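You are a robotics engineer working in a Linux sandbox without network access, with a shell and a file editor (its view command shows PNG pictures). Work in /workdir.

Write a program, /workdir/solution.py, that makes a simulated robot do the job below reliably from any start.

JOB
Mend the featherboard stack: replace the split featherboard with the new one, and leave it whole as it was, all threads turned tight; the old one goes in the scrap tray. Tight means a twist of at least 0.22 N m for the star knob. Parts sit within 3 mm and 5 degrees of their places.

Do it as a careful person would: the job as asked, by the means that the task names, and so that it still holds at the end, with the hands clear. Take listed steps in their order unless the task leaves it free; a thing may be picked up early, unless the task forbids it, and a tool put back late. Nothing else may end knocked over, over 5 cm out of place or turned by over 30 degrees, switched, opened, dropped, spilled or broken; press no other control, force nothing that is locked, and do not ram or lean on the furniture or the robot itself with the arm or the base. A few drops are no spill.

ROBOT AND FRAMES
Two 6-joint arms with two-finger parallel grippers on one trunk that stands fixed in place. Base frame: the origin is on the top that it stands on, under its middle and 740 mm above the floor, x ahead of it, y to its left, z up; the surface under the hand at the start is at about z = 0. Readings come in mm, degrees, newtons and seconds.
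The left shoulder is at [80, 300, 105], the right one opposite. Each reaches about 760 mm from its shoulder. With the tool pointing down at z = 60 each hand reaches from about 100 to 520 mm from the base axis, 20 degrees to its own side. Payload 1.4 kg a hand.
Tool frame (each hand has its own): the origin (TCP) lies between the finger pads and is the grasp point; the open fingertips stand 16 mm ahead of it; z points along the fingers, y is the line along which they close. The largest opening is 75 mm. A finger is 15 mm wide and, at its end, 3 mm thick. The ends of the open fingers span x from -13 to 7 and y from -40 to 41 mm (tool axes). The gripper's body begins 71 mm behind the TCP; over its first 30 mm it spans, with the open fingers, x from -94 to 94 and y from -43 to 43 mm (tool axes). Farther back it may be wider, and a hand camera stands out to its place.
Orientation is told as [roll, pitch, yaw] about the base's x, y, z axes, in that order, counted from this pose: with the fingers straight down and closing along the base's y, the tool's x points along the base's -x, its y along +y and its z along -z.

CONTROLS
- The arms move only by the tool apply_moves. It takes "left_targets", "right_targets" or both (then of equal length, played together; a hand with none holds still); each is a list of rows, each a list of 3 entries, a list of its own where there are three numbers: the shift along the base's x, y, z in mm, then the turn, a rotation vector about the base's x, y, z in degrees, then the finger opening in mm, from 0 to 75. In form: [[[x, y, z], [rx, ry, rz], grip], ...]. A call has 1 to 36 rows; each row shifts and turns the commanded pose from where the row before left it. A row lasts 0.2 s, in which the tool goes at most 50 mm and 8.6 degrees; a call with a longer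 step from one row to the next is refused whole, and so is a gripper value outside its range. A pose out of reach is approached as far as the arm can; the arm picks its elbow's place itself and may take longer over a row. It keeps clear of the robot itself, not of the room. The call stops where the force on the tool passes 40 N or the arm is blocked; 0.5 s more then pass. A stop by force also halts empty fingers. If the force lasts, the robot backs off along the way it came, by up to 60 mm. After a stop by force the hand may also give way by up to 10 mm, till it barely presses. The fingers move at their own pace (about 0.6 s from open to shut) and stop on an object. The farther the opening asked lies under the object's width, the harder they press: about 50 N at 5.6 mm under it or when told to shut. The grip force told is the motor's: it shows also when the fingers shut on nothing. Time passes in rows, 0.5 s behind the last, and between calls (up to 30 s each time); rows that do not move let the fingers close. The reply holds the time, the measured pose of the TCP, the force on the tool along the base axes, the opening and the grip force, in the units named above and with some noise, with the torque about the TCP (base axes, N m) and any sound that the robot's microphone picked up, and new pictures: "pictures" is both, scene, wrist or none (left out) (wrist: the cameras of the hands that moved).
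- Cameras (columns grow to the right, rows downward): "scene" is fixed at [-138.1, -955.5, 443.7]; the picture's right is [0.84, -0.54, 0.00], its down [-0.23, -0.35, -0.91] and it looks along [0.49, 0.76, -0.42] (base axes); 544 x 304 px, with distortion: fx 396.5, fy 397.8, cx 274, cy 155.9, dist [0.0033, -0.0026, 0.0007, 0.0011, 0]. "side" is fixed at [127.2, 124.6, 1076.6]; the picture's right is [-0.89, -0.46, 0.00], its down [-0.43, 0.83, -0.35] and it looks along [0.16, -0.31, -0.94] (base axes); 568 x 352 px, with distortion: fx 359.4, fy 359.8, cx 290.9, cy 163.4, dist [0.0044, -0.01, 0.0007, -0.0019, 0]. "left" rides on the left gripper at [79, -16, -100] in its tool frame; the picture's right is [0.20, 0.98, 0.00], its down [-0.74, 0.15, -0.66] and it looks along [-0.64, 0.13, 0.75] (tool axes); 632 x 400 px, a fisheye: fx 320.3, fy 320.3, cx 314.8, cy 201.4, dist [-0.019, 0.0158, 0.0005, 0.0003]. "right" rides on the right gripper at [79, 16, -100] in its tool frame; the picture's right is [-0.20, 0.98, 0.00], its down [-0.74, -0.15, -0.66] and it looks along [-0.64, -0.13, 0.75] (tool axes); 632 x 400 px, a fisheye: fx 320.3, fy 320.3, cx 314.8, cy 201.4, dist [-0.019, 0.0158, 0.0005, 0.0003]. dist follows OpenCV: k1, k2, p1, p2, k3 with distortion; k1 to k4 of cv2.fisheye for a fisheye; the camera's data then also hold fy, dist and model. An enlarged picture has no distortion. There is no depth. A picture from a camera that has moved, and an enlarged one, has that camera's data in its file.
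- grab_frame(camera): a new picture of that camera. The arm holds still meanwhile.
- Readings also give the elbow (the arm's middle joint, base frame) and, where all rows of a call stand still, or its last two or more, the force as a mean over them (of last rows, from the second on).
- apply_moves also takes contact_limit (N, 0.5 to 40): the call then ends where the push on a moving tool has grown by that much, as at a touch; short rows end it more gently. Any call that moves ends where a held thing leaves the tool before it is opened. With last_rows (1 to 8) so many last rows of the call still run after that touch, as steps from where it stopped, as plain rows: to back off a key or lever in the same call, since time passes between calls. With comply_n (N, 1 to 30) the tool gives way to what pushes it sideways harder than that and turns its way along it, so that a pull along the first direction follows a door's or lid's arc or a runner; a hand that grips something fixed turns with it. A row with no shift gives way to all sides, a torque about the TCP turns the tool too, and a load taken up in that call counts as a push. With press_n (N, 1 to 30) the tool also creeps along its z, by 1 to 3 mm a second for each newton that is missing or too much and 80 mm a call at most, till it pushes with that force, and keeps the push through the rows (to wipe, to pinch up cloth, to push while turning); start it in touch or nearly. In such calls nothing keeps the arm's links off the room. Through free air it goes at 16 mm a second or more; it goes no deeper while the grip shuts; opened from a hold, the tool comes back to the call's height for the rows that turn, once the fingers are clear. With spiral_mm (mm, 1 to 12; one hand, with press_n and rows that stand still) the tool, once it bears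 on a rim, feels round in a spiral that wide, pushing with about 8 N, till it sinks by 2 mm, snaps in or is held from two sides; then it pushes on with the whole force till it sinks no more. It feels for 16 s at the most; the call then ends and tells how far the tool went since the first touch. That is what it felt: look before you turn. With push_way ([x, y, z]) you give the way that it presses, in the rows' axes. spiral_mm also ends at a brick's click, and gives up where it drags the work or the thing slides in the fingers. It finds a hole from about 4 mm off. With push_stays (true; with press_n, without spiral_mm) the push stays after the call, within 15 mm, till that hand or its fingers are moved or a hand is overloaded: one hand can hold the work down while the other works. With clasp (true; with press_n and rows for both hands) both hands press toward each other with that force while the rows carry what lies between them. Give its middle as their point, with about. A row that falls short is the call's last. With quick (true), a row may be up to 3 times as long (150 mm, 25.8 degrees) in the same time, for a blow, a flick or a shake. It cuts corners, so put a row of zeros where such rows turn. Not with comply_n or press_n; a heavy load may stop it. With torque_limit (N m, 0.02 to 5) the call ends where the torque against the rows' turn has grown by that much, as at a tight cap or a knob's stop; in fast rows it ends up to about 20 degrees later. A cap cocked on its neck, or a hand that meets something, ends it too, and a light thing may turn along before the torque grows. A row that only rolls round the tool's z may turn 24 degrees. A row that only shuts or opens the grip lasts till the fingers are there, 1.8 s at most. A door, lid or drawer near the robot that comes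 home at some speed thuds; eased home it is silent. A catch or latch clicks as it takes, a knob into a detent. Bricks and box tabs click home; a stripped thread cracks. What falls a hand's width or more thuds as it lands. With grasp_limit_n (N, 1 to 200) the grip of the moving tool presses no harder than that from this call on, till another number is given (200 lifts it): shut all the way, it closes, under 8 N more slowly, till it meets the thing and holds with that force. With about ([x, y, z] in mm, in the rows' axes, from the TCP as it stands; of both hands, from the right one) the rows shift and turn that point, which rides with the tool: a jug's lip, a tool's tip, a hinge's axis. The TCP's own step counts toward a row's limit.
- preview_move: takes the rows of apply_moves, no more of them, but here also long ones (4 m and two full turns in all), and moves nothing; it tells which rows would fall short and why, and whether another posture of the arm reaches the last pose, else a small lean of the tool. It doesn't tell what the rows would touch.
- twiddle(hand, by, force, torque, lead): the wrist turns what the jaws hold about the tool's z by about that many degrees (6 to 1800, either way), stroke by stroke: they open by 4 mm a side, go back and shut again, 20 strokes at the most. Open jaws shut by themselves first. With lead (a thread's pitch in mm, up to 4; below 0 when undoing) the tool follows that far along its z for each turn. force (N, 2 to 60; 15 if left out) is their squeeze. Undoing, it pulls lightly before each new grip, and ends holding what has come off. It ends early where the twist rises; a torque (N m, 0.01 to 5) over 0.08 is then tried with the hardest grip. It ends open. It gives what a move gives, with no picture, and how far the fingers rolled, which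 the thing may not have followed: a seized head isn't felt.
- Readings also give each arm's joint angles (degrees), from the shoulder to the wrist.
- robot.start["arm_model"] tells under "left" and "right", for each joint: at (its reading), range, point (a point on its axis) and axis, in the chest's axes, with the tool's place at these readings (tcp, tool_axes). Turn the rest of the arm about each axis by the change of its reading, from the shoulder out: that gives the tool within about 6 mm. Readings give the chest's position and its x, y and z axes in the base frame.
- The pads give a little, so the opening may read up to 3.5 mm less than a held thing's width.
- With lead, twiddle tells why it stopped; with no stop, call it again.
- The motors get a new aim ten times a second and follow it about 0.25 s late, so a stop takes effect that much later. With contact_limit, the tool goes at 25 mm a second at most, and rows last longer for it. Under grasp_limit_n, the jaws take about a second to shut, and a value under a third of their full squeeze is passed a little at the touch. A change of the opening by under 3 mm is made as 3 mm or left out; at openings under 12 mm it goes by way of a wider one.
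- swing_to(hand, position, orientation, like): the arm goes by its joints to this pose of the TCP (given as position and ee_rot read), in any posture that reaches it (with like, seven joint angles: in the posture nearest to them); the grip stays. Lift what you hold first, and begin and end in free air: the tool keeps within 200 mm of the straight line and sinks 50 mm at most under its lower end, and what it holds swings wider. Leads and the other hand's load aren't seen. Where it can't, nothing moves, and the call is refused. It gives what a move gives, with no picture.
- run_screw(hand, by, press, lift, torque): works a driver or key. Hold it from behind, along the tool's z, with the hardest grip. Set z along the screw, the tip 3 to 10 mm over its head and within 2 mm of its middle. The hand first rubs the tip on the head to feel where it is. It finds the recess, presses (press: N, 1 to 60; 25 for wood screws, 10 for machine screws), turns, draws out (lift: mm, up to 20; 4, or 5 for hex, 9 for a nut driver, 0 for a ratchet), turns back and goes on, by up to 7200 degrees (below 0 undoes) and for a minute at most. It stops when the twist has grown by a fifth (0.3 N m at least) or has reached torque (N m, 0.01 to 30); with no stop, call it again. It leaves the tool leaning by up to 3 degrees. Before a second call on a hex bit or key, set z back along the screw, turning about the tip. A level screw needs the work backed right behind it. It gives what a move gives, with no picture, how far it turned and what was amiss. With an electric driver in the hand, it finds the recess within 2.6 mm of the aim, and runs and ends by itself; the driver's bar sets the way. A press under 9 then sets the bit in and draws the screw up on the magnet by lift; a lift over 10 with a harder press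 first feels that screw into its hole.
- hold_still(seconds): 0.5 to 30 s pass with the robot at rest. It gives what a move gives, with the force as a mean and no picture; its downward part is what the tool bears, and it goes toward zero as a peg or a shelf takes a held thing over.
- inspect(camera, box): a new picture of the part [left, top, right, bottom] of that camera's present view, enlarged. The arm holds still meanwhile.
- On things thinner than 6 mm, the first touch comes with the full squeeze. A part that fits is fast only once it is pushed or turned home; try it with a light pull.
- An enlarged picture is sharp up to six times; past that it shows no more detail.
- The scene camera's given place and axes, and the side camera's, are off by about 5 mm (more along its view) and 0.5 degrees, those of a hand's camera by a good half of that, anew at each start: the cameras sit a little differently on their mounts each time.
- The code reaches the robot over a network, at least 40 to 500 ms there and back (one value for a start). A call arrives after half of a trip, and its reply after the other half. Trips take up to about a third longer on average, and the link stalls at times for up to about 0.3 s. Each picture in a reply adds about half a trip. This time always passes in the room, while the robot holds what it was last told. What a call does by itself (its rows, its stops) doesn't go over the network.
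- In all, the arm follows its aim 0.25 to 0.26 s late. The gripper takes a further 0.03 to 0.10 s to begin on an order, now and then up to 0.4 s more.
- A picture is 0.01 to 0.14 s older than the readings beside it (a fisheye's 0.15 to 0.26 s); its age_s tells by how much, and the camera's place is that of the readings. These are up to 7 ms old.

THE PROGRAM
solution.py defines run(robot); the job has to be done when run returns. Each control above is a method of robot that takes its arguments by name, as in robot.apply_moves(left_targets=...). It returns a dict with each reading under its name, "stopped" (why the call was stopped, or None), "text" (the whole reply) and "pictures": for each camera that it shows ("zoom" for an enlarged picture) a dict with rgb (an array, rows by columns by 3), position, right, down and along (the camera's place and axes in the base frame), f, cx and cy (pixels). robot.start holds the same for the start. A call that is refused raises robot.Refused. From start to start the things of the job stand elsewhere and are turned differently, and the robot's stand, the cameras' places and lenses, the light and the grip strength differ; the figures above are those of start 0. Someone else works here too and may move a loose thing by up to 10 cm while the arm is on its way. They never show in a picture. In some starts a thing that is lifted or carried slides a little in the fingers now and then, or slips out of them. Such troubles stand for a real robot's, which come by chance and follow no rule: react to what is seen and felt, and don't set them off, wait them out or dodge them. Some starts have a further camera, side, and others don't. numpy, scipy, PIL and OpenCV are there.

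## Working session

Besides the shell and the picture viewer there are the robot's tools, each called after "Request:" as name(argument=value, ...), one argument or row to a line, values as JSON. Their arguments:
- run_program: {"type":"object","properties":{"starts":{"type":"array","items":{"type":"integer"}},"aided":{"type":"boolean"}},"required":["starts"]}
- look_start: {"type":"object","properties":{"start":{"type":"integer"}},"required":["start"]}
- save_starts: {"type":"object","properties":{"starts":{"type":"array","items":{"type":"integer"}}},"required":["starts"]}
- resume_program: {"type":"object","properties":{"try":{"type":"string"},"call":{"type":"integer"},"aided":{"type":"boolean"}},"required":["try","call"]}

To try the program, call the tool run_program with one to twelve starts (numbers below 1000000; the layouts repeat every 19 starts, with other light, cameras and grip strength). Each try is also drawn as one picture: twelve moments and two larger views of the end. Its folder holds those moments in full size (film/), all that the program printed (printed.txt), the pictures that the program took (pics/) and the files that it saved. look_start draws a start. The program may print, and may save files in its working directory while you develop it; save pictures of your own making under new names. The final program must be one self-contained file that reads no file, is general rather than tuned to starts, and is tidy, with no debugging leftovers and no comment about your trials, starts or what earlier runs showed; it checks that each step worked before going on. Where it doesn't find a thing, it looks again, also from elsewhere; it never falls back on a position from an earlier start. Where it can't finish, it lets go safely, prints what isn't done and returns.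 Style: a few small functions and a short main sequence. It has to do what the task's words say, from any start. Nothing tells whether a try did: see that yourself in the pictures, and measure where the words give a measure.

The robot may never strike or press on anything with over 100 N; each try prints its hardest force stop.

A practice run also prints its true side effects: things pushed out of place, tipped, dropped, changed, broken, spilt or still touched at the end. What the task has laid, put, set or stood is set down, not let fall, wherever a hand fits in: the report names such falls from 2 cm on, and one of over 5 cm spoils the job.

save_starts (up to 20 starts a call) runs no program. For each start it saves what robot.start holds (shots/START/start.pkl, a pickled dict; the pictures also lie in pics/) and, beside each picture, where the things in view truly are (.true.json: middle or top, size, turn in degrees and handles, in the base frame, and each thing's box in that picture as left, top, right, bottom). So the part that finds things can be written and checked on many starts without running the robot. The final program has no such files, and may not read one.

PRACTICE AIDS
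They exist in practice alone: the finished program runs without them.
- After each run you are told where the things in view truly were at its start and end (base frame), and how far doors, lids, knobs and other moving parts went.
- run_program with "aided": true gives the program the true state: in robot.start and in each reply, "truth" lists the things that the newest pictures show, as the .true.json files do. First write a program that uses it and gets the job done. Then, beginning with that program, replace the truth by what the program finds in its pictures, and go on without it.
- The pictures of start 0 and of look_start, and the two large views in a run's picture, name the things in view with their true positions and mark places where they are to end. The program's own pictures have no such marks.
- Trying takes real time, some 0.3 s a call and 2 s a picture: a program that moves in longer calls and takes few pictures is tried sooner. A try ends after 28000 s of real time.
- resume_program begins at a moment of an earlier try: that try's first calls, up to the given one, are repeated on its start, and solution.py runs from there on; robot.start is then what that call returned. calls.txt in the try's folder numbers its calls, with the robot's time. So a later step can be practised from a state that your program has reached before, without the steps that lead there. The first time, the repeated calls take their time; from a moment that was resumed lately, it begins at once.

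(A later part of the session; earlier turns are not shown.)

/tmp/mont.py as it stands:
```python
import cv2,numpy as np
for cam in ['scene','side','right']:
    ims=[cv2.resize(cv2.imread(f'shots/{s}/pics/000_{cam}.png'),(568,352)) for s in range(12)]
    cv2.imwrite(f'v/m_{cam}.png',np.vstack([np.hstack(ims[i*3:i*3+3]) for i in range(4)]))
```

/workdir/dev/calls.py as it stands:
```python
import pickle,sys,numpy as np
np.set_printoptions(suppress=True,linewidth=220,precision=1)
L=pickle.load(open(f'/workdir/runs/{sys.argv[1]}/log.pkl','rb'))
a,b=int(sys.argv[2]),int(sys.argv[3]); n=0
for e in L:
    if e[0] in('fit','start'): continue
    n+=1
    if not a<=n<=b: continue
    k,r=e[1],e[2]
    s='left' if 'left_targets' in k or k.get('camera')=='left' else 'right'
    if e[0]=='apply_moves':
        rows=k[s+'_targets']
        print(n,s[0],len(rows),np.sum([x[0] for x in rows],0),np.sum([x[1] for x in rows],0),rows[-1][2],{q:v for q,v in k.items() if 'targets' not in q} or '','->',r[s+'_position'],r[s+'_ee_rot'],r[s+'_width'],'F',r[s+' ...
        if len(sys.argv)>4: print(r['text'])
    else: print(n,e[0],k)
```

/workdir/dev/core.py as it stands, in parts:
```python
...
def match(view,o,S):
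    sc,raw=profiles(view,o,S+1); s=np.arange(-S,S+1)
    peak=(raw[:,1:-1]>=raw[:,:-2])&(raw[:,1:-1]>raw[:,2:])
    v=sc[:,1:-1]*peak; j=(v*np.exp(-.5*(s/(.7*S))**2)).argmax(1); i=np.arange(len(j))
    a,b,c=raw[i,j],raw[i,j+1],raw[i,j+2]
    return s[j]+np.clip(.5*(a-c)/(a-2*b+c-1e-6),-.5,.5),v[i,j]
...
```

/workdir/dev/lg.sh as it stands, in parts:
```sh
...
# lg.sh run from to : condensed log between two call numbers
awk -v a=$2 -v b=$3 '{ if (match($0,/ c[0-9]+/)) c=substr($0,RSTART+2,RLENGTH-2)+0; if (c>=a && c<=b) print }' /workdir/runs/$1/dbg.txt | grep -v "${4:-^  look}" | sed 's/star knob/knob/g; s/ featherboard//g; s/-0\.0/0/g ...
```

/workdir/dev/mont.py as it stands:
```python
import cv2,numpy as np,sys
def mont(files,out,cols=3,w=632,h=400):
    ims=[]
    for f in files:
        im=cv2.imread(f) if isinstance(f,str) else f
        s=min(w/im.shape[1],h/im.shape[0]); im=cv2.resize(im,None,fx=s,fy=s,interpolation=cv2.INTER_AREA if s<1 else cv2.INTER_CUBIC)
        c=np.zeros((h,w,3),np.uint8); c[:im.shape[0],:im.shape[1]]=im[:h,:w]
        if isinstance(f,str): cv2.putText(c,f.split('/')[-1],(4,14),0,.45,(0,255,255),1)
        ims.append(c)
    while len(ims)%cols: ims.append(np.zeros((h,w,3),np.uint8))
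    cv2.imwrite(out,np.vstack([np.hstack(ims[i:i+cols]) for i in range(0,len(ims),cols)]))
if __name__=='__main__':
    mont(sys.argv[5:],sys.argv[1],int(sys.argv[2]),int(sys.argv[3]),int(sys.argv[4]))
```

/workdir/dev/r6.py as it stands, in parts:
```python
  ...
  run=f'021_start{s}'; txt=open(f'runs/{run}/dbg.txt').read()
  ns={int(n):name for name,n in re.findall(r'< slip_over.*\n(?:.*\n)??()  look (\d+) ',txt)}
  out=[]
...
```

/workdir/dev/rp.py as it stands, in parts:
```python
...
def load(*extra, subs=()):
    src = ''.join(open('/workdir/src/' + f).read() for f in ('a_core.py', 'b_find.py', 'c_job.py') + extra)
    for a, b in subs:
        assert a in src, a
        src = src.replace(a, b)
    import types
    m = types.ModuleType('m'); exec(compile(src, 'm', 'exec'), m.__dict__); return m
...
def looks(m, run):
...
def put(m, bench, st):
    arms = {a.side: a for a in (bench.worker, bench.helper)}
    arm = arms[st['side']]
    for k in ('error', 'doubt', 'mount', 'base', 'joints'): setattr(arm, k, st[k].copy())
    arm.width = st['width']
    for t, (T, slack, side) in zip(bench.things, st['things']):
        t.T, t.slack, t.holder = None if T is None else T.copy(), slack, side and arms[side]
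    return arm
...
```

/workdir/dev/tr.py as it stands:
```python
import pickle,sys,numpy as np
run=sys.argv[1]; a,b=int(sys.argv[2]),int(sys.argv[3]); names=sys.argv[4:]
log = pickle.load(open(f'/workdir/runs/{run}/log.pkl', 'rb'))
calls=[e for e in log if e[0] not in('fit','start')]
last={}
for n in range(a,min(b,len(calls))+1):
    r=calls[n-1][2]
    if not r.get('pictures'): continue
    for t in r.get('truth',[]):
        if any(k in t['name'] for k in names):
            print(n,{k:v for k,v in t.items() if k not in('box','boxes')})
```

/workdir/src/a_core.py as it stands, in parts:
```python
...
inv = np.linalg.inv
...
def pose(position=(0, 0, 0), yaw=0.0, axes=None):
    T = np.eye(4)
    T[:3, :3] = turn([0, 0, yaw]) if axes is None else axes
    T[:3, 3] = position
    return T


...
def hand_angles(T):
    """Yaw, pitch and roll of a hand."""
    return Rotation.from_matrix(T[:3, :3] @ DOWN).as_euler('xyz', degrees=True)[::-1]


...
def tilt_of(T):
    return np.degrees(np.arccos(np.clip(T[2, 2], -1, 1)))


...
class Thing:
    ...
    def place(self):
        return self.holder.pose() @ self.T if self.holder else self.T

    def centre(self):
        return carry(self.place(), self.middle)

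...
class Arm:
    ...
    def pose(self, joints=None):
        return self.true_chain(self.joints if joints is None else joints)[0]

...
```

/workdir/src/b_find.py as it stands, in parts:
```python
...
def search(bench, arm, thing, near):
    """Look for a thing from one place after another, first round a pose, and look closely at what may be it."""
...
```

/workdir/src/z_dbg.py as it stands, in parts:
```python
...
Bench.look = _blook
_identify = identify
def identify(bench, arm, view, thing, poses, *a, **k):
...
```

```bash
cd /workdir; cat > dev/lg.py <<'E'
"""lg.py run from to [l] : condensed log"""
import sys,re
run,a,b=sys.argv[1],int(sys.argv[2]),int(sys.argv[3]); mode=sys.argv[4] if len(sys.argv)>4 else ''
c=0; look=0; nf=0
for l in open(f'/workdir/runs/{run}/dbg.txt'):
    l=l.rstrip()
    m=re.search(r' c(\d+)',l)
    if m: c=int(m.group(1))
    m=re.match(r'  look (\d+)',l)
    if m: look=int(m.group(1))
    if not a<=c<=b: continue
    if l.startswith('  look') and 'l' not in mode: continue
    if l.startswith('  identify') and 'i' not in mode:
        nf+=' False ' in l; continue
    if re.match(r'> (locate|find|recover|on_studs|slip_over|set_down)|< (locate|regrasp|slip_over)|! (regrasp|park|stack|screw_on|scrap|recover)|CHECK',l) and 'a' not in mode and not ('< locate' in l and last.startswith('> on_studs')):
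        last=l; continue
    last=l
    l=l.replace('star knob','knob').replace(' featherboard','').replace('the right arm stopped short: ','').replace('clamp ','')
    if l.startswith('<'): l=re.sub(r'\([^)]*\) mid','mid',l,1) if 'p' not in mode else l
    if l.startswith('  look'): l=re.sub(r' moved \([^)]*\)','',l)
    l=re.sub(r'-?\d+\.\d(?!\d)',lambda m:str(int(round(float(m.group())))),l); l=re.sub(r' t\d+','',l)
    print(l[:200]+(f' L{look}' if not l.startswith('  look') else '')+(f' ({nf} fails)' if nf else '')); nf=0
E
python3 dev/lg.py 026_start31 85 420 | head -70
```

```text
> park knob (-3 -40 83 0 0 5) c87 L10
  FORCED DROP knob c89 width 0 L10
< find mid (-76 -108 13) tilt 1 TRUE (0 40 73 yaw 0 tilt 0) (-76 -108 13 yaw -178 tilt 0) c96 L12
> pick knob (-76 -108 0 -1 1 2) c96 L12
> park knob (-74 -106 40 2 1 2) c106 L16
< set_down mid (-130 -161 14) tilt 0 TRUE (0 40 73 yaw 0 tilt 0) (-131 -159 13 yaw -180 tilt 0) c113 L18
> unscrew knob (0 40 60 0 0 0) c113 L18
> park knob (-2 40 83 0 1 -8) c181 L20
< set_down mid (40 140 14) tilt 0 TRUE (40 140 13 yaw -180 tilt 0) (-131 -159 13 yaw -180 tilt 0) c188 L22
> pick bar (0 0 52 0 0 0) c188 L22
> park bar (-1 0 80 0 0 0) c198 L26
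< set_down mid (-128 100 4) tilt 0 TRUE (-130 100 4 yaw 0 tilt 0) c205 L28
> pick red (0 1 38 0 0 0) c205 L28
> park red (0 0 80 0 1 0) c217 L32
  FORCED DROP red c219 width 0 L32
< find mid (-57 -18 7) tilt 0 TRUE (-56 -19 7 yaw 0 tilt 0) c226 L34
> regrasp red (-66 -19 0 0 0 0) c226 L34
> drag red (-66 -19 0 0 0 0) c226 L34
< find mid (-75 -34 7) tilt 0 TRUE (-74 -33 7 yaw 0 tilt 0) c233 L37
> pick red (-84 -34 0 0 0 0) c233 L37
> park red (-85 -32 40 0 0 -1) c242 L41
  FORCED DROP red c246 width 0 L42
! set_down: forced drop L42
< find mid (-148 -48 7) tilt 0 TRUE (-148 -48 7 yaw 1 tilt 0) c253 L44
> pick spacer (0 0 20 0 0 0) c253 L44
> park spacer (0 1 82 0 0 0) c262 L48
  FORCED DROP spacer c266 width 0 L49
! set_down: forced drop L49
< find mid (-72 -79 9) tilt 0 TRUE (-72 -79 9 yaw 0 tilt 0) c273 L51
> pick split (0 0 6 0 0 0) c273 L51
> scrap split (0 0 82 0 1 0) c283 L55
  FORCED DROP split c285 width 57 L55
> park split (-8 -176 42 0 0 0) c287 L56 (1 fails)
  call 288 apply_moves STOPPED: stopped in row 14 (right hand): the held thing left the tool; the commanded pose is now the measured one L56
< find mid (64 22 7) tilt 0 TRUE (64 22 7 yaw -179 tilt 0) c309 L65 (8 fails)
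> regrasp split (73 23 0 0 0 -179) c309 L65
> drag split (73 23 0 0 0 -179) c309 L65
< find mid (59 1 7) tilt 0 TRUE (59 1 7 yaw -179 tilt 0) c316 L68 (1 fails)
> regrasp split (68 2 0 0 0 -178) c316 L68
> drag split (68 2 0 0 0 -178) c316 L68
< find mid (53 -21 7) tilt 0 TRUE (53 -22 7 yaw -179 tilt 0) c323 L71
> regrasp split (62 -21 0 0 0 -179) c323 L71
> drag split (62 -21 0 0 0 -179) c323 L71
< find mid (53 -29 7) tilt 0 TRUE (53 -29 7 yaw -179 tilt 0) c332 L75 (2 fails)
> regrasp split (62 -29 0 0 0 -178) c332 L75
> drag split (62 -29 0 0 0 -178) c332 L75
< find mid (53 -59 7) tilt 0 TRUE (53 -59 7 yaw -178 tilt 0) c339 L78
> regrasp split (62 -58 0 0 0 -178) c339 L78
> drag split (62 -58 0 0 0 -178) c339 L78
< find mid (50 -79 7) tilt 0 TRUE (50 -79 7 yaw -180 tilt 0) c346 L81
< find mid (51 -79 7) tilt 0 TRUE (50 -79 7 yaw -180 tilt 0) c373 L93 (11 fails)
> regrasp split (60 -79 0 0 0 180) c373 L93
> drag split (60 -79 0 0 0 180) c373 L93
< find mid (48 -108 8) tilt 174 TRUE (50 -108 7 yaw 179 tilt 0) c388 L100 (5 fails)
> regrasp split (57 -108 16 179 6 -180) c388 L100
> pick split (57 -108 16 179 6 -180) c388 L100
! pick: the jaws missed the split L103
< find mid (52 -108 7) tilt 0 TRUE (52 -108 7 yaw -180 tilt 0) c404 L105
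> regrasp split (61 -108 0 0 0 -180) c404 L105
> drag split (61 -108 0 0 0 -180) c404 L105
< find mid (50 -98 7) tilt 0 TRUE (50 -98 7 yaw -180 tilt 0) c413 L109 (2 fails)
> regrasp split (59 -98 0 0 0 180) c413 L109
> drag split (59 -98 0 0 0 180) c413 L109
< find mid (51 -83 7) tilt 180 TRUE (51 -83 7 yaw -180 tilt 0) c420 L112
> regrasp split (60 -83 14 180 0 -179) c420 L112
> drag split (60 -83 14 180 0 -179) c420 L112/workdir/dev/lg.py:19: DeprecationWarning: 'count' is passed as positional argument
  if l.startswith('<'): l=re.sub(r'\([^)]*\) mid','mid',l,1) if 'p' not in mode else l
```

```bash
cd /workdir; sed -i "s/'mid',l,1)/'mid',l,count=1)/" dev/lg.py; python3 dev/lg.py 026_start31 540 850 | grep -v "^> pick\|^> stack\|^> park"; echo; python3 dev/lg.py 026_start35 85 360 | grep -v "^> park\|< set_down"
```

```text
< find mid (49 -99 7) tilt 0 TRUE (49 -99 7 yaw 171 tilt 0) c542 L165 (1 fails)
> regrasp split (58 -101 0 0 0 171) c542 L165
  FORCED DROP split c557 width 0 L169
< find mid (-19 -145 24) tilt 20 TRUE (-19 -144 24 yaw 124 tilt 18) c564 L171 (1 fails)
> regrasp split (-13 -155 20 14 15 128) c564 L171
< set_down mid (-164 -262 7) tilt 0 TRUE (-163 -263 7 yaw 120 tilt 0) c582 L177
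> scrap split (-160 -270 39 0 -1 120) c592 L181
< set_down mid (-4 -289 11) tilt 0 TRUE (-4 -289 11 yaw 0 tilt 0) c601 L184
  FORCED DROP new c615 width 0 L188
! slip_over: forced drop L188
< find mid (-91 294 7) tilt 0 TRUE (-88 294 7 yaw -88 tilt 0) c622 L190
  FORCED DROP new c639 width 0 L194
! slip_over: forced drop L194
< find mid (-74 245 7) tilt 0 TRUE (-73 245 7 yaw -73 tilt 0) c646 L196
< find mid (-5 -292 16) tilt 0 TRUE (-5 -291 16 yaw 0 tilt 0) c650 L198
  FORCED DROP bar c736 width 0 L222
! pick: the bar slipped out L222
< find mid (-130 101 4) tilt 0 TRUE (-130 100 4 yaw 0 tilt 0) c743 L224
> screw_on knob (-129 -158 42 0 0 1) c782 L235
  FORCED DROP knob c784 width 0 L235
! slip_over: forced drop L235
< find mid (-93 -124 13) tilt 0 TRUE (40 140 13 yaw -180 tilt 0) (-93 -124 13 yaw -130 tilt 0) c791 L237
> screw_on knob (-95 -124 40 1 1 49) c800 L241
  FORCED DROP knob c802 width 0 L241
! slip_over: forced drop L241
< find mid (-197 -26 15) tilt 178 TRUE (40 140 13 yaw -180 tilt 0) (-197 -26 13 yaw 1 tilt 180) c813 L245 (2 fails)
> regrasp knob (-198 -25 28 -179 -2 -58) c813 L245
! pick: something is in the way of the right arm L247
  call 822 right hand out of reach, approached as far as the arm can: row 3 (row 3: joint 4 at its end (1 is at the shoulder); short by 12 mm and 0 degrees) L247
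< find mid (-197 -26 14) tilt 179 TRUE (40 140 13 yaw -180 tilt 0) (-197 -26 13 yaw 1 tilt 180) c826 L249
> regrasp knob (-197 -26 28 179 0 -60) c826 L249
> drag knob (-197 -26 28 179 0 -60) c826 L249
! drag: the knob is out of reach L249
< find mid (-197 -26 14) tilt 179 TRUE (40 140 13 yaw -180 tilt 0) (-197 -26 13 yaw 1 tilt 180) c833 L251
> regrasp knob (-197 -26 28 179 0 -60) c833 L251
> drag knob (-197 -26 28 179 0 -60) c833 L251
! drag: the knob is out of reach L251
< find mid (-197 -26 15) tilt 179 TRUE (40 140 13 yaw -180 tilt 0) (-197 -26 13 yaw 1 tilt 180) c840 L253
> regrasp knob (-197 -26 28 179 0 -59) c840 L253
> drag knob (-197 -26 28 179 0 -59) c840 L253
! drag: the knob is out of reach L253
< find mid (-197 -26 14) tilt 179 TRUE (40 140 13 yaw -180 tilt 0) (-197 -26 13 yaw 1 tilt 180) c847 L255
> regrasp knob (-197 -26 28 179 0 -59) c847 L255

  FORCED DROP knob c89 width 0 L10
< find mid (-33 -89 13) tilt 0 TRUE (0 40 73 yaw 0 tilt 0) (-33 -89 13 yaw 167 tilt 0) c96 L12 (1 fails)
> pick knob (-33 -89 0 0 0 -13) c96 L12
> unscrew knob (0 40 60 0 0 1) c115 L18
  FORCED DROP knob c185 width 0 L20
< find mid (28 126 12) tilt 1 TRUE (28 126 13 yaw 179 tilt 0) (-122 -229 13 yaw -180 tilt 0) c192 L22
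> pick knob (28 126 -1 -1 0 -1) c192 L22
> pick bar (0 0 52 0 0 0) c211 L28
  FORCED DROP bar c226 width 0 L32
< find mid (1 1 60) tilt 9 TRUE (0 0 56 yaw 0 tilt 0) c233 L34 (1 fails)
> pick bar (1 1 56 0 -9 0) c233 L34
> pick red (0 0 38 0 0 0) c252 L40
  FORCED DROP red c266 width 0 L43
! pick: the red slipped out L43
< find mid (-5 -290 16) tilt 0 TRUE (-5 -290 16 yaw 0 tilt 0) c275 L46 (1 fails)
> pick red (0 0 38 0 0 0) c275 L46
> pick spacer (0 1 20 0 0 0) c295 L52
  FORCED DROP spacer c306 width 0 L56
< find mid (-70 33 9) tilt 0 TRUE (-69 34 9 yaw -1 tilt 0) c313 L58
> pick split (0 0 6 0 0 0) c313 L58
> scrap split (-1 0 84 0 0 0) c325 L62
  FORCED DROP split c327 width 0 L62
< find mid (57 6 7) tilt 180 TRUE (56 5 10 yaw 8 tilt 174) c334 L64 (1 fails)
> regrasp split (66 7 14 180 0 -172) c334 L64
> drag split (66 7 14 180 0 -172) c334 L64
! drag: the split is not where it should be L65
< find mid (56 4 10) tilt 7 TRUE (56 5 10 yaw 8 tilt 174) c343 L67
> regrasp split (64 5 2 -1 -7 -172) c343 L67
> drag split (64 5 2 -1 -7 -172) c343 L67
< find mid (58 -9 7) tilt 0 TRUE (57 -9 10 yaw 7 tilt 175) c350 L70
> regrasp split (67 -8 0 0 0 -172) c350 L70
> drag split (67 -8 0 0 0 -172) c350 L70
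! drag: the split is not where it should be L71
< find mid (58 -10 7) tilt 0 TRUE (57 -9 10 yaw 7 tilt 175) c359 L73
> regrasp split (67 -8 0 0 0 -172) c359 L73
> drag split (67 -8 0 0 0 -172) c359 L73
```

```bash
cd /workdir; python3 dev/lg.py 026_start38 85 175 | grep -v "^> park\|< set_down"; python3 dev/lg.py 026_start38 580 625 li | cut -c1-170; echo;  python3 dev/lg.py 026_start39 1020 1075 | cut -c1-170
```

```text
  FORCED DROP knob c89 width 0 L10
< find mid (-104 -19 14) tilt 57 TRUE (0 40 73 yaw 0 tilt 0) (-104 -20 15 yaw 71 tilt 57) c96 L12
> regrasp knob (-93 -18 7 47 -37 -55) c96 L12
> pick knob (-93 -18 7 47 -37 -55) c96 L12
< find mid (-65 -12 14) tilt 57 TRUE (0 40 73 yaw 0 tilt 0) (-65 -11 15 yaw 52 tilt 57) c118 L20
> regrasp knob (-54 -14 6 -17 -55 11) c118 L20
> pick knob (-54 -14 6 -17 -55 11) c118 L20
  FORCED DROP knob c130 width 0 L24
< find mid (-54 -52 18) tilt 90 TRUE (0 40 73 yaw 0 tilt 0) (-54 -53 19 yaw -18 tilt 90) c145 L30 (4 fails)
> regrasp knob (-67 -49 18 -90 30 -105) c145 L30
> drag knob (-67 -49 18 -90 30 -105) c145 L30
< find mid (-64 -50 15) tilt 57 TRUE (0 40 73 yaw 0 tilt 0) (-64 -50 15 yaw -47 tilt 58) c152 L33
> regrasp knob (-75 -46 8 -53 25 -90) c152 L33
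> pick knob (-75 -46 8 -53 25 -90) c152 L33
! pick: the knob is not where it should be L35
< find mid (-64 -48 12) tilt 55 TRUE (0 40 73 yaw 0 tilt 0) (-64 -50 15 yaw -47 tilt 58) c167 L38 (2 fails)
> regrasp knob (-74 -45 4 -46 35 -81) c167 L38
> pick knob (-74 -45 4 -46 35 -81) c167 L38
  look 148 c582 r (-57 -61 38 -11 -6 25) [st 0.78/177] [new 0.96/50] [sp 1.00/35] [red 0.80/46] [bar 0.90/30] [knob 0.48/46]
! pick: the knob is not where it should be L148
  look 149 c587 r (-66 -45 140 0 0 0) [st 0.80/493] [tray 0.86/114 (1 2 0 0)] [old 0.71/154] [new 0.90/63] [sp 0.67/51] [red 0.88/111] [bar 0.94/95] [knob 0.75/20 (1 0 0 
  identify knob 15 False 0.00/0 None   TRUE (-48 279 13 yaw -180 tilt 0) (-59 -52 15 yaw -53 tilt 58) L149
  look 150 c589 r (-57 -46 102 0 0 0) [st 0.78/359] [tray 0.74/118 (-2 0 0 0)] [old 0.70/149] [new 0.86/63] [sp 0.64/45] [red 0.90/103] [bar 0.93/91]
  identify knob 16 False 0.00/0 None   TRUE (-48 279 13 yaw -180 tilt 0) (-59 -52 15 yaw -53 tilt 58) L150
  look 151 c591 r (-55 -50 103 69 0 0) [st 0.73/344] [new 0.76/42] [sp 0.70/46] [red 0.96/108] [bar 0.95/91]
  identify knob 16 True 0.95/80 (-68 -45 4 56 12 56)  ASKEW L151
< find mid (-58 -50 11) tilt 57 TRUE (-48 279 13 yaw -180 tilt 0) (-59 -52 15 yaw -53 tilt 58) c591 L151
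> regrasp knob (-68 -45 4 -48 37 -87) c591 L151
> drag knob (-68 -45 4 -48 37 -87) c591 L151
  look 152 c593 r (-52 -51 74 61 0 0) [st 0.65/198] [new 1.00/32] [red 0.83/47] [bar 0.97/40] [knob 0.80/69]
  look 153 c596 r (-82 -45 138 44 0 0) [st 0.75/390] [tray 0.79/29 (3 -1 0 0)] [old 0.69/117] [new 0.98/42] [sp 0.67/33] [red 0.90/71] [bar 0.95/66] [knob 0.94/52]
  identify knob 15 True 0.75/65 (-96 -23 8 0 -57 159) L153
  look 154 c598 r (-82 -30 102 40 0 0) [st 0.83/272] [tray 0.44/34] [old 0.79/66] [new 0.90/40] [sp 0.94/31] [red 0.96/71] [bar 0.94/66] [knob 0.97/38 (0 1 0 0)]
  identify knob 16 True 0.71/52 (-95 -23 8 0 -57 158) L154
< find mid (-85 -27 15) tilt 57 TRUE (-48 279 13 yaw -180 tilt 0) (-85 -28 15 yaw -51 tilt 58) c598 L154
> regrasp knob (-95 -23 8 -53 25 -94) c598 L154
> pick knob (-95 -23 8 -53 25 -94) c598 L154
  look 155 c600 r (-73 -54 70 -1 7 24) [st 0.69/144] [new 0.98/50] [sp 1.00/36] [red 0.93/56] [bar 0.86/56] [knob 0.61/64 (-1 0 0 0)]
  look 156 c602 r (-76 -46 53 -2 7 25) [st 0.56/104] [new 1.00/52] [sp 1.00/34] [red 0.97/36] [bar 0.86/22] [knob 0.44/61]
! pick: the knob is not where it should be L156
  look 157 c607 r (-96 -22 139 8 0 0) [st 0.71/228] [tray 0.75/130 (0 2 0 0)] [old 0.83/133] [new 0.96/51] [sp 0.92/37] [red 0.96/90] [bar 0.99/92] [knob 0.93/83 (0 -3 0 
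  identify knob 15 True 0.82/49 (-95 -23 8 0 -57 156) L157
  look 158 c609 r (-81 -28 102 6 0 0) [st 0.78/196] [tray 0.82/130] [old 0.73/111] [new 0.89/57] [sp 0.69/39] [red 0.91/87] [bar 0.99/71] [knob 0.95/21]
  identify knob 16 True 0.90/48 (-95 -23 8 0 -57 156) L158
< find mid (-84 -28 15) tilt 57 TRUE (-48 279 13 yaw -180 tilt 0) (-85 -28 15 yaw -51 tilt 58) c609 L158
> regrasp knob (-95 -23 8 -53 25 -96) c609 L158
> pick knob (-95 -23 8 -53 25 -96) c609 L158
  look 159 c611 r (-74 -56 70 -3 7 24) [st 0.66/160] [new 0.98/51] [sp 0.97/38] [red 0.92/66] [bar 0.90/67] [knob 0.53/64]
! pick: the knob is not where it should be L159
  look 160 c616 r (-94 -22 139 7 0 0) [st 0.73/238] [tray 0.76/130] [old 0.81/133] [new 0.96/52] [sp 0.92/37] [red 0.96/90] [bar 0.97/88] [knob 0.97/79]
  identify knob 15 True 0.88/48 (-94 -22 8 0 -57 154) L160
  look 161 c618 r (-82 -28 103 6 0 0) [st 0.78/210] [tray 0.79/130] [old 0.75/112] [new 0.93/57] [sp 0.88/59] [red 0.93/85] [bar 0.97/72] [knob 0.91/22]
  identify knob 16 True 0.87/47 (-94 -23 8 0 -57 155) L161
< find mid (-84 -28 15) tilt 57 TRUE (-48 279 13 yaw -180 tilt 0) (-85 -28 15 yaw -51 tilt 58) c618 L161
> regrasp knob (-94 -23 8 -53 25 -98) c618 L161
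> pick knob (-94 -23 8 -53 25 -98) c618 L161
  look 162 c620 r (-74 -56 71 -5 7 24) [st 0.66/166] [new 0.98/53] [sp 1.00/39] [red 0.94/70] [bar 0.91/67] [knob 0.52/66]
! pick: the knob is not where it should be L162
  look 163 c625 r (-94 -24 139 7 0 0) [st 0.77/247] [tray 0.82/129] [old 0.81/135] [new 0.96/54] [sp 0.94/36] [red 0.97/89] [bar 0.96/77] [knob 0.94/80]
  identify knob 15 True 0.88/48 (-95 -23 8 0 -57 156) L163

> stack red (1 211 36 0 0 30) c1021 L295
  FORCED DROP red c1023 width 0 L295
! slip_over: forced drop L295
< find mid (28 105 11) tilt 9 TRUE (28 105 11 yaw 71 tilt 7) c1032 L298 (2 fails)
> regrasp red (25 95 5 0 9 71) c1032 L298
> pick red (25 95 5 0 9 71) c1032 L298
> park red (23 98 72 1 8 71) c1044 L302
  FORCED DROP red c1046 width 0 L302
< find mid (22 116 7) tilt 0 TRUE (21 116 10 yaw 76 tilt 6) c1053 L304
> regrasp red (20 107 0 0 0 76) c1053 L304
> pick red (20 107 0 0 0 76) c1053 L304
! pick: the red is not where it should be L305
< find mid (21 116 7) tilt 0 TRUE (21 116 10 yaw 76 tilt 6) c1062 L307
> regrasp red (19 108 0 0 0 76) c1062 L307
> pick red (19 108 0 0 0 76) c1062 L307
! pick: the red is not where it should be L308
< find mid (21 116 7) tilt 0 TRUE (21 116 10 yaw 76 tilt 6) c1071 L310
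> regrasp red (19 107 0 0 0 76) c1071 L310
> pick red (19 107 0 0 0 76) c1071 L310
! pick: the red is not where it should be L311
```

```bash
cd /workdir; python3 dev/lg.py 026_start38 97 118 li | cut -c1-100,150-230 | grep -o "^.\{0,50\}\|\[\*\?knob[^]]*\]" | tr '\n' ' ' | cut -c1-2500; python3 - <<'E'
import sys; sys.path.insert(0,'/workdir/dev')
from mont import mont
import cv2
mont([cv2.imread(f'/workdir/runs/026_start38/look{n:03d}.jpg') for n in (13,15,16,17,18,155,156,159)],'/workdir/v/a.png',4,395,395)
E
```

```text
  look 13 c98 r (-110 -60 67 -14 10 36) [st 0.64/1   look 14 c102 r (-109 -46 53 -14 10 37) [st 0.63/   look 15 c104 r (-110 -35 41 -14 10 37) [st 0.71/   look 16 c107 r (-109 -30 77 -14 10 37) [st 0.80/ [*knob 0.85/65] > park knob (-92 -17 51 48 -36 -55) c107 L16   look 17 c109 r (-100 18 58 -30 -44 0) [st 0.76/1   look 18 c114 r (-115 28 57 -31 -46 1) [st 0.75/1   look 19 c116 r (-60 2 141 -22 -1 0) [st 0.85/485 [knob 0.75/56 (0 0 0 -1)]   identify knob 15 True 0.79/86 (-54 -11 8 0 -57 -   look 20 c118 r (-68 -11 103 -25 0 0) [st 0.88/38   identify knob 16 True 0.92/93 (-54 -14 6 -17 -55 < find mid (-65 -12 14) tilt 57 TRUE (0 40 73 yaw  < set_down mid (-65 -12 14) tilt 57 TRUE (0 40 73  > regrasp knob (-54 -14 6 -17 -55 11) c118 L20 > pick knob (-54 -14 6 -17 -55 11) c118 L20 
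```

View /workdir/v/a.png

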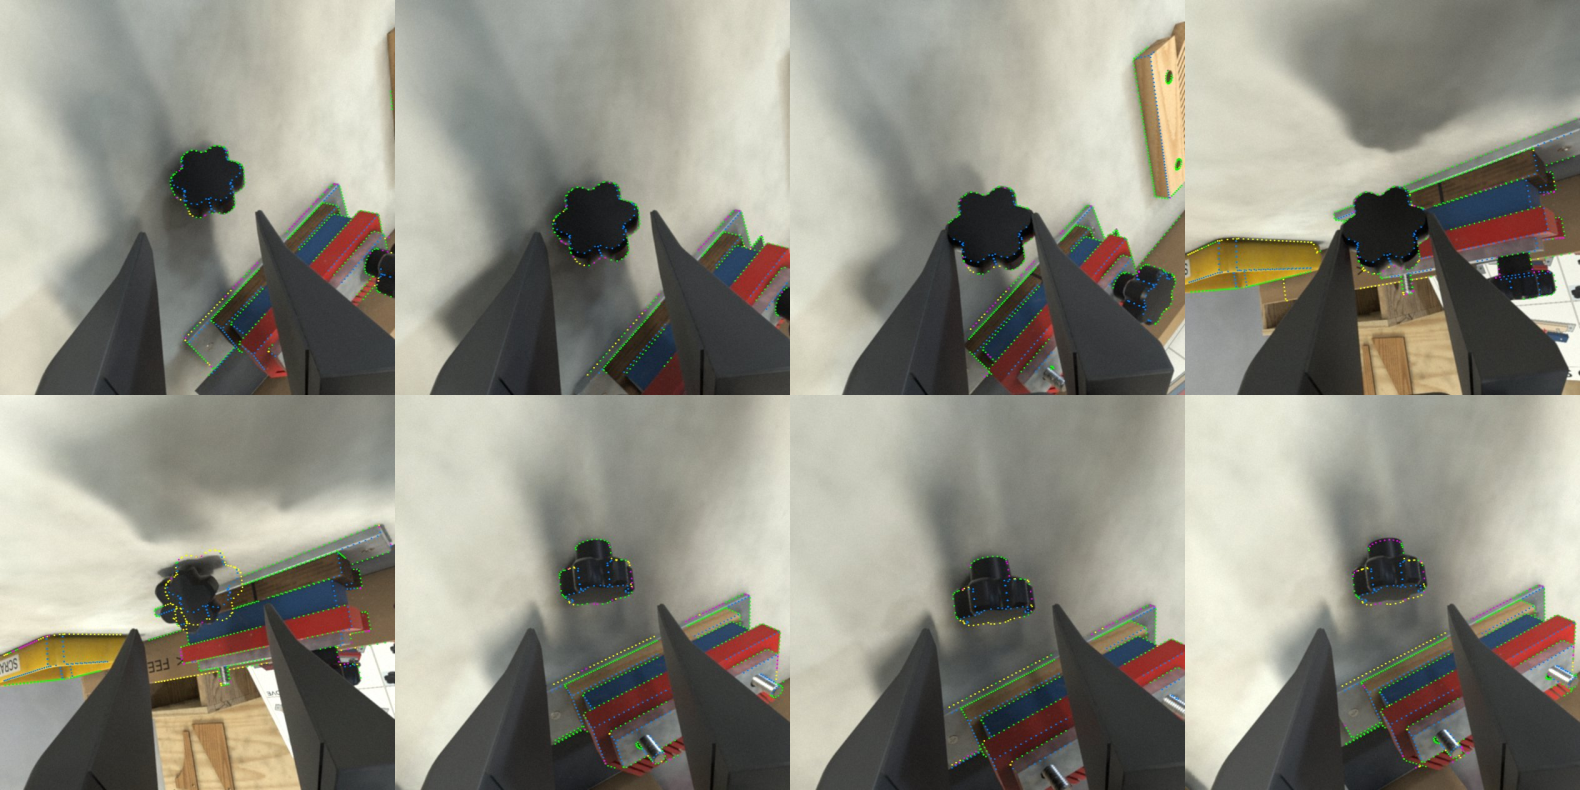

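```bash
cd /workdir; python3 dev/calls.py 026_start38 104 114 | cut -c1-220; python3 dev/tr.py 026_start38 104 114 star | grep -v "73.0\]" | cut -c1-200; python3 - <<'E'
import sys; sys.path.insert(0,'/workdir/dev')
from rp import *
m=load()
np.set_printoptions(suppress=True,precision=1)
for bench,e,view in looks(m,'026_start38'):
    if e['n'] in (16,17,18):
        arm=put(m,bench,e['post']); k=bench.knobs[0]; print(e['n'],k.centre(),m.tilt_of(k.place()), arm.pose()[:3,3], m.hand_angles(arm.pose()), m.inv(k.T)[:3,3] if k.holder else '')
    if e['n']>18: break
E
```

```text
104 inspect {'camera': 'right', 'box': [160, 0, 470, 310]}
105 r 4 [ 0.2  4.5 -5.6] [-0.1 -0.3  0.1] 0.0  -> [241.5, -282.5, 34.9] [40.5, 5.3, -14.3] 37.4 F [-0.4, -1.0, 0.9] Tz 0.02 219.7 
106 r 8 [ 1.6  0.3 42.1] [ 0.   0.2 -0.2] 0.0  -> [242.5, -282.7, 76.3] [40.6, 5.5, -14.3] 37.4 F [-0.9, -0.2, -1.4] Tz -0.03 222.1 
107 inspect {'camera': 'right', 'box': [160, 0, 470, 310]}
108 r 18 [ -1.8  60.1 -22.1] [-48.3 -31.5 -28.8] 0.0  -> [240.3, -221.5, 55.0] [4.5, -41.5, -31.4] 37.4 F [-0.4, -0.6, 0.0] Tz 0.01 227.8 
109 inspect {'camera': 'right', 'box': [160, 0, 470, 310]}
110 r 2 [ 2.2 -1.3 -8.3] [ 0.1 -0.5 -0.6] 0.0  -> [242.2, -222.2, 47.0] [4.6, -41.9, -31.8] 37.4 F [-0.2, 0.3, 0.8] Tz 0.04 229.2 
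111 r 7 [ -0.2  -1.1 -21.1] [-0.  -0.1 -0.1] 0.0  -> [247.7, -222.8, 32.2] [6.0, -43.2, -33.1] 37.4 F [-1.6, 0.7, 4.9] Tz 0.01 231.2 
112 r 4 [5.4 1.1 6.5] [ 0.3 -1.5 -0.1] 56.0  -> [249.0, -222.9, 32.7] [6.0, -43.4, -33.1] 56.6 F [0.1, 0.6, 0.8] Tz 0.01 232.8 
113 r 4 [-24.8  12.7  22.1] [-0.1  1.  -0.6] 56.0  -> [223.3, -211.5, 52.3] [4.9, -42.4, -33.1] 56.6 F [0.3, 0.4, 0.4] Tz 0.01 234.2 
114 inspect {'camera': 'right', 'box': [160, 0, 470, 310]}
104 {'name': 'star knob', 'centre': [246.0, -270.0, 15.0], 'size': [39.0, 39.0, 27.0], 'yaw': -19.0, 'tilt': 57, 'foot_top_z': [-12.0, 43.0]}
107 {'name': 'star knob', 'centre': [246.0, -269.0, 57.0], 'size': [39.0, 39.0, 27.0], 'yaw': -19.0, 'tilt': 57, 'foot_top_z': [29.0, 84.0]}
109 {'name': 'star knob', 'centre': [264.0, -241.0, 45.0], 'size': [39.0, 39.0, 27.0], 'yaw': 83.0, 'tilt': 104, 'foot_top_z': [16.0, 74.0]}
114 {'name': 'star knob', 'centre': [285.0, -261.0, 15.0], 'size': [39.0, 39.0, 27.0], 'yaw': -38.0, 'tilt': 57, 'foot_top_z': [-12.0, 43.0]}
16 [-103.8  -18.    58.1] 57.1535760116335 [-108.7  -30.4   76.9] [-14.1   9.9  37.1] [17.   0.4 29.1]
17 [-83.7   8.5  45.1] 104.44190700690979 [-100.2   18.3   57.7] [-29.5 -44.4   0. ] [17.   0.4 29. ]
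18 [-75.9   7.6  20.7] 104.99999999987595 [-114.8   28.1   56.6] [-31.2 -46.1   1. ] 
```

```bash
cd /workdir; python3 dev/lg.py 026_start37 375 680 | grep -v "^> regrasp\|^> drag" | cut -c1-150 | head -60
```

```text
> stack red (4 174 38 0 0 60) c375 L80
  FORCED DROP red c377 width 0 L80
! slip_over: forced drop L80
< find mid (65 26 8) tilt 180 TRUE (65 26 17 yaw 0 tilt 159) c386 L83 (1 fails)
< find mid (-6 -294 16) tilt 0 TRUE (-5 -294 16 yaw 0 tilt 0) c390 L85
< find mid (66 52 19) tilt 23 TRUE (65 52 17 yaw 0 tilt 159) c397 L88
< find mid (64 38 17) tilt 158 TRUE (64 38 17 yaw 2 tilt 158) c404 L91
< find mid (65 38 16) tilt 158 TRUE (64 38 17 yaw 3 tilt 158) c411 L94
< find mid (-54 -50 12) tilt 90 TRUE (-53 -50 12 yaw -13 tilt 90) c417 L97 (1 fails)
< find mid (64 36 14) tilt 179 TRUE (64 37 17 yaw 4 tilt 158) c424 L100
< find mid (62 36 18) tilt 156 TRUE (62 36 18 yaw 6 tilt 156) c431 L103
< find mid (62 35 17) tilt 156 TRUE (62 36 18 yaw 6 tilt 156) c438 L105
< find mid (67 62 26) tilt 160 TRUE (65 64 17 yaw 1 tilt 159) c445 L108
< find mid (60 47 20) tilt 25 TRUE (59 48 18 yaw 1 tilt 156) c452 L111
< find mid (64 36 16) tilt 158 TRUE (63 37 18 yaw 3 tilt 157) c459 L114
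< find mid (66 63 17) tilt 159 TRUE (65 63 17 yaw 0 tilt 159) c466 L117
< find mid (65 38 18) tilt 158 TRUE (65 39 17 yaw 1 tilt 159) c473 L120
< find mid (65 38 18) tilt 159 TRUE (65 39 17 yaw 1 tilt 159) c480 L122
< find mid (54 63 19) tilt 153 TRUE (54 64 19 yaw 1 tilt 154) c487 L125
< find mid (45 90 19) tilt 151 TRUE (44 90 20 yaw 22 tilt 152) c494 L128
< find mid (54 57 19) tilt 152 TRUE (53 58 20 yaw 1 tilt 153) c501 L131
< find mid (65 42 18) tilt 158 TRUE (65 43 17 yaw 1 tilt 159) c508 L134
< find mid (64 38 16) tilt 158 TRUE (64 38 17 yaw 3 tilt 158) c515 L137
< find mid (64 37 16) tilt 157 TRUE (64 38 17 yaw 3 tilt 158) c522 L139
< find mid (54 65 19) tilt 153 TRUE (54 66 19 yaw 2 tilt 153) c529 L142
< find mid (66 46 17) tilt 21 TRUE (65 46 17 yaw 0 tilt 159) c536 L145
< find mid (55 70 20) tilt 154 TRUE (55 70 19 yaw 1 tilt 154) c543 L148
< find mid (42 97 19) tilt 153 TRUE (41 98 19 yaw 25 tilt 154) c550 L151
< find mid (63 66 17) tilt 158 TRUE (63 66 17 yaw 1 tilt 158) c557 L154
< find mid (64 66 18) tilt 158 TRUE (63 66 17 yaw 1 tilt 158) c564 L156
< find mid (64 42 17) tilt 158 TRUE (64 43 17 yaw 1 tilt 159) c571 L159
< find mid (64 38 18) tilt 160 TRUE (63 38 17 yaw 3 tilt 158) c578 L162
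< find mid (62 36 19) tilt 157 TRUE (63 36 18 yaw 5 tilt 157) c585 L165
< find mid (54 61 19) tilt 153 TRUE (54 62 19 yaw 1 tilt 153) c592 L168
< find mid (65 43 18) tilt 159 TRUE (65 44 17 yaw 1 tilt 159) c599 L171
< find mid (66 44 17) tilt 161 TRUE (65 44 17 yaw 1 tilt 159) c606 L173
< find mid (56 70 18) tilt 154 TRUE (55 71 19 yaw 2 tilt 154) c613 L176
< find mid (45 95 19) tilt 153 TRUE (44 96 19 yaw 22 tilt 154) c620 L179
< find mid (31 118 18) tilt 23 TRUE (31 118 17 yaw 38 tilt 159) c627 L182
< find mid (8 118 18) tilt 9 TRUE (8 118 17 yaw 36 tilt 171) c634 L185
> pick red (16 122 10 9 -3 -144) c634 L185
> stack red (16 120 70 9 -2 -144) c647 L189
< find mid (-64 -47 4) tilt 0 TRUE (-64 -47 4 yaw -13 tilt 180) c667 L195
> pick bar (-64 -47 0 0 0 -13) c667 L195
> stack bar (-67 -46 59 0 0 -13) c677 L199
```

```bash
cd /workdir; for s in 36 37 39 40; do echo == $s; python3 dev/lg.py 026_start$s 0 2000 | awk '/FORCED|left the tool/{f=1; print; next} f&&/^< (find|locate)/{print; f=0}' | sed 's/width.*//' | paste - - | sed 's/FORCED DROP //; s/< find mid//' | cut -c1-170; done
```

```text
== 36
  knob c89 	 (-121 43 14) tilt 3 TRUE (0 40 73 yaw 0 tilt 0) (-121 44 13 yaw 178 tilt 0) c96 L12
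  knob c109 	 (-153 67 14) tilt 1 TRUE (0 40 73 yaw 0 tilt 0) (-154 67 13 yaw 179 tilt 0) c116 L18
  bar c224 	 (-64 61 4) tilt 0 TRUE (-63 62 4 yaw 17 tilt 0) c231 L34
  spacer c368 	< locate mid (0 0 29) tilt 0 TRUE (0 0 29 yaw 1 tilt 0) c373 L76
== 37
  knob c172 	  FORCED DROP bar c197 
 (-56 -46 36) tilt 73 TRUE (-53 -50 12 yaw -13 tilt 90) c206 L28 (1 fails)	  split c267 
 (-2 -118 11) tilt 4 TRUE (-1 -118 11 yaw -1 tilt 4) c274 L49 (1 fails)	  split c286 
 (-1 -118 11) tilt 4 TRUE (-1 -117 11 yaw 11 tilt 3) c293 L55 (1 fails)	  red c377 
 (65 26 8) tilt 180 TRUE (65 26 17 yaw 0 tilt 159) c386 L83 (1 fails)	  bar c688 
  bar c713 	 (-83 -193 3) tilt 0 TRUE (-83 -192 4 yaw 0 tilt 180) c726 L213 (3 fails)
  call 757 apply_moves STOPPED: stopped in row 8 (right hand): the held thing left the tool; the commanded pose is now the measured one L222	 (-96 -118 12) tilt 90 TRUE (
  knob c814 	 (-60 -94 13) tilt 0 TRUE (-112 194 13 yaw -179 tilt 0) (-60 -94 13 yaw -79 tilt 0) c821 L241
  knob c931 	 (-42 97 12) tilt 1 TRUE (-42 96 13 yaw -169 tilt 0) (0 -40 73 yaw -65 tilt 0) c938 L254
  knob c956 	
== 39
  bar c185 	 (-67 0 17) tilt 2 TRUE (-67 0 18 yaw 1 tilt 0) c192 L23
  spacer c245 	 (-52 81 9) tilt 0 TRUE (-51 81 9 yaw 8 tilt 0) c252 L41
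  spacer c266 	 (-70 138 9) tilt 0 TRUE (-69 139 9 yaw 2 tilt 0) c273 L48
  split c286 	< locate mid (8 0 15) tilt 1 TRUE (9 1 13 yaw 0 tilt 0) c291 L52
  split c313 	 (53 -112 7) tilt 0 TRUE (53 -111 7 yaw -6 tilt 180) c320 L60 (1 fails)
  call 927 apply_moves STOPPED: stopped in row 7 (right hand): the held thing left the tool; the commanded pose is now the measured one L268	 (-165 -272 7) tilt 0 TRUE (-
  red c1023 	 (28 105 11) tilt 9 TRUE (28 105 11 yaw 71 tilt 7) c1032 L298 (2 fails)
  red c1046 	 (22 116 7) tilt 0 TRUE (21 116 10 yaw 76 tilt 6) c1053 L304
== 40
  knob c170 	 (-79 199 16) tilt 173 TRUE (-77 199 13 yaw 7 tilt 180) (-120 -211 13 yaw 150 tilt 0) c177 L19
  knob c196 	 (-112 137 17) tilt 84 TRUE (-113 137 19 yaw 27 tilt 90) (-120 -211 13 yaw 150 tilt 0) c203 L27
  split c318 	 (29 -63 12) tilt 7 TRUE (29 -63 12 yaw -17 tilt 6) c325 L65
  split c336 	 (29 -63 12) tilt 174 TRUE (29 -62 12 yaw -17 tilt 6) c343 L70 (1 fails)
  new c412 	 (-63 30 10) tilt 2 TRUE (-64 30 11 yaw 77 tilt 3) c419 L94
  new c438 	< locate mid (9 0 13) tilt 0 TRUE (9 0 13 yaw 0 tilt 0) c443 L101
  spacer c455 	 (-62 -43 9) tilt 0 TRUE (-61 -43 9 yaw 6 tilt 0) c464 L108 (2 fails)
  bar c532 	 (-48 137 4) tilt 0 TRUE (-48 137 4 yaw 9 tilt 0) c539 L128
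  knob c579 	 (-117 -205 14) tilt 4 TRUE (-118 160 13 yaw 120 tilt 0) (-117 -204 13 yaw 158 tilt 0) c586 L141
  knob c599 	 (-65 -132 12) tilt 2 TRUE (-118 160 13 yaw 120 tilt 0) (-65 -133 13 yaw -106 tilt 0) c606 L147
```

```bash
cd /workdir; python3 dev/calls.py 026_start31 813 825 | cut -c1-200; python3 dev/lg.py 026_start31 813 824 l | cut -c1-150; python3 dev/lg.py 026_start40 170 260 | cut -c1-150
```

```text
813 grab_frame {'camera': 'right'}
814 r 14 [-38.7 -18.3 -44.9] [42.6 13.9 24.1] 58.0  -> [172.7, -352.5, 53.1] [-1.6, 45.1, -58.5] 57.9 F [0.1, 0.7, 0.2] Tz 0.0 1710.8 
815 inspect {'camera': 'right', 'box': [160, 0, 470, 310]}
816 r 3 [ -6.1  10.3 -11.5] [ 1.8  2.9 -1. ] 58.0  -> [165.4, -343.2, 41.0] [-3.9, 48.0, -60.9] 57.9 F [0.3, -0.1, -0.3] Tz 0.03 1712.2 
817 r 2 [ 0.7  0.4 -0.1] [ 0.1 -0.  -0.1] 58.0  -> [166.0, -342.5, 41.2] [-4.0, 48.1, -60.9] 57.9 F [0.4, -0.1, -0.2] Tz 0.02 1713.2 
818 inspect {'camera': 'right', 'box': [160, 0, 470, 310]}
819 r 3 [ -5.5   9.7 -11. ] [ 0.1  0.1 -0.2] 58.0  -> [165.6, -337.4, 36.3] [-3.1, 47.3, -61.1] 57.8 F [1.9, -5.8, 11.6] Tz -0.2 1714.6 
820 r 2 [ 4.7 -4.6  6.3] [-0.6 -0.9 -0.5] 67.8  -> [165.2, -336.8, 36.9] [-3.2, 47.4, -61.1] 67.7 F [0.0, 0.0, 1.1] Tz -0.07 1715.8 
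821 r 5 [  9.2 -15.3  17.6] [ 0.1 -0.   0. ] 67.8  -> [175.2, -351.3, 53.3] [-2.9, 47.1, -61.1] 67.7 F [-0.1, 1.5, 0.0] Tz -0.01 1717.4 
822 r 6 [ 0.7  1.1 59.1] [-0.2 -0.2 -0.1] 67.8  -> [176.0, -351.8, 75.0] [-3.1, 47.4, -61.2] 67.7 F [0.2, 0.5, -1.2] Tz -0.02 1718.5 
823 r 15 [41.7 45.6 60.7] [-45.  -14.9 -20.9] 67.8  -> [216.8, -305.3, 136.3] [-2.7, -0.2, -82.0] 67.7 F [-0.2, 0.3, -0.5] Tz -0.04 1722.5 
824 grab_frame {'camera': 'right'}
825 r 6 [ -6.8 -29.7 -39.7] [ 0.4  0.1 -0.7] 67.8  -> [208.5, -333.6, 97.1] [-2.9, 0.1, -82.7] 67.7 F [-0.2, 0.0, -0.3] Tz -0.03 1727.2 
  look 245 c813 r (-136 -38 101 -83 0 0) [st 0.93/176] [tray 0.70/37 (2 1 0 0)] [new 0.96/45] [sp 0.94/33] [red 0.97/79] [bar 1.00/78]
< find mid (-197 -26 15) tilt 178 TRUE (40 140 13 yaw -180 tilt 0) (-197 -26 13 yaw 1 tilt 180) c813 L245
> regrasp knob (-198 -25 28 -179 -2 -58) c813 L245
> pick knob (-198 -25 28 -179 -2 -58) c813 L245
  look 246 c815 r (-178 -58 50 -58 43 1) [knob 0.80/46 (0 0 3 -1)]
  look 247 c818 r (-185 -48 38 -60 46 -1) [knob 0.81/48]
! pick: something is in the way of the right arm L247
  call 822 right hand out of reach, approached as far as the arm can: row 3 (row 3: joint 4 at its end (1 is at the shoulder); short by 12 mm and 0 de
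  look 248 c824 r (-131 -8 140 -82 0 0) [st 0.81/350] [tray 0.88/34 (-1 1 0 3)] [new 0.87/61] [sp 0.64/42] [red 0.98/104] [bar 0.98/101]
  FORCED DROP knob c170 width 0 L17
< find mid (-79 199 16) tilt 173 TRUE (-77 199 13 yaw 7 tilt 180) (-120 -211 13 yaw 150 tilt 0) c177 L19
< find mid (-8 -290 16) tilt 0 TRUE (-5 -290 16 yaw 0 tilt 0) c181 L21
> regrasp knob (-76 196 26 175 -3 -169) c181 L21
> pick knob (-76 196 26 175 -3 -169) c181 L21
> park knob (-75 199 65 180 -1 -173) c194 L25
  FORCED DROP knob c196 width 0 L25
< find mid (-112 137 17) tilt 84 TRUE (-113 137 19 yaw 27 tilt 90) (-120 -211 13 yaw 150 tilt 0) c203 L27
> regrasp knob (-100 143 15 67 -74 -42) c203 L27
> pick knob (-100 143 15 67 -74 -42) c203 L27
> park knob (-100 139 65 95 -76 -69) c214 L31
< set_down mid (-99 151 14) tilt 0 TRUE (-98 152 13 yaw 119 tilt 0) (-120 -211 13 yaw 150 tilt 0) c221 L33
> pick knob (-99 151 0 0 0 120) c221 L33
> park knob (-99 152 39 1 0 119) c233 L37
< set_down mid (-120 160 14) tilt 0 TRUE (-118 160 13 yaw 120 tilt 0) (-120 -211 13 yaw 150 tilt 0) c240 L39
> pick bar (1 0 52 0 0 0) c240 L39
> park bar (-1 0 82 0 0 0) c253 L43
< set_down mid (-69 200 4) tilt 0 TRUE (-70 201 4 yaw 30 tilt 0) c260 L45
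> pick red (1 0 38 0 0 0) c260 L45
```

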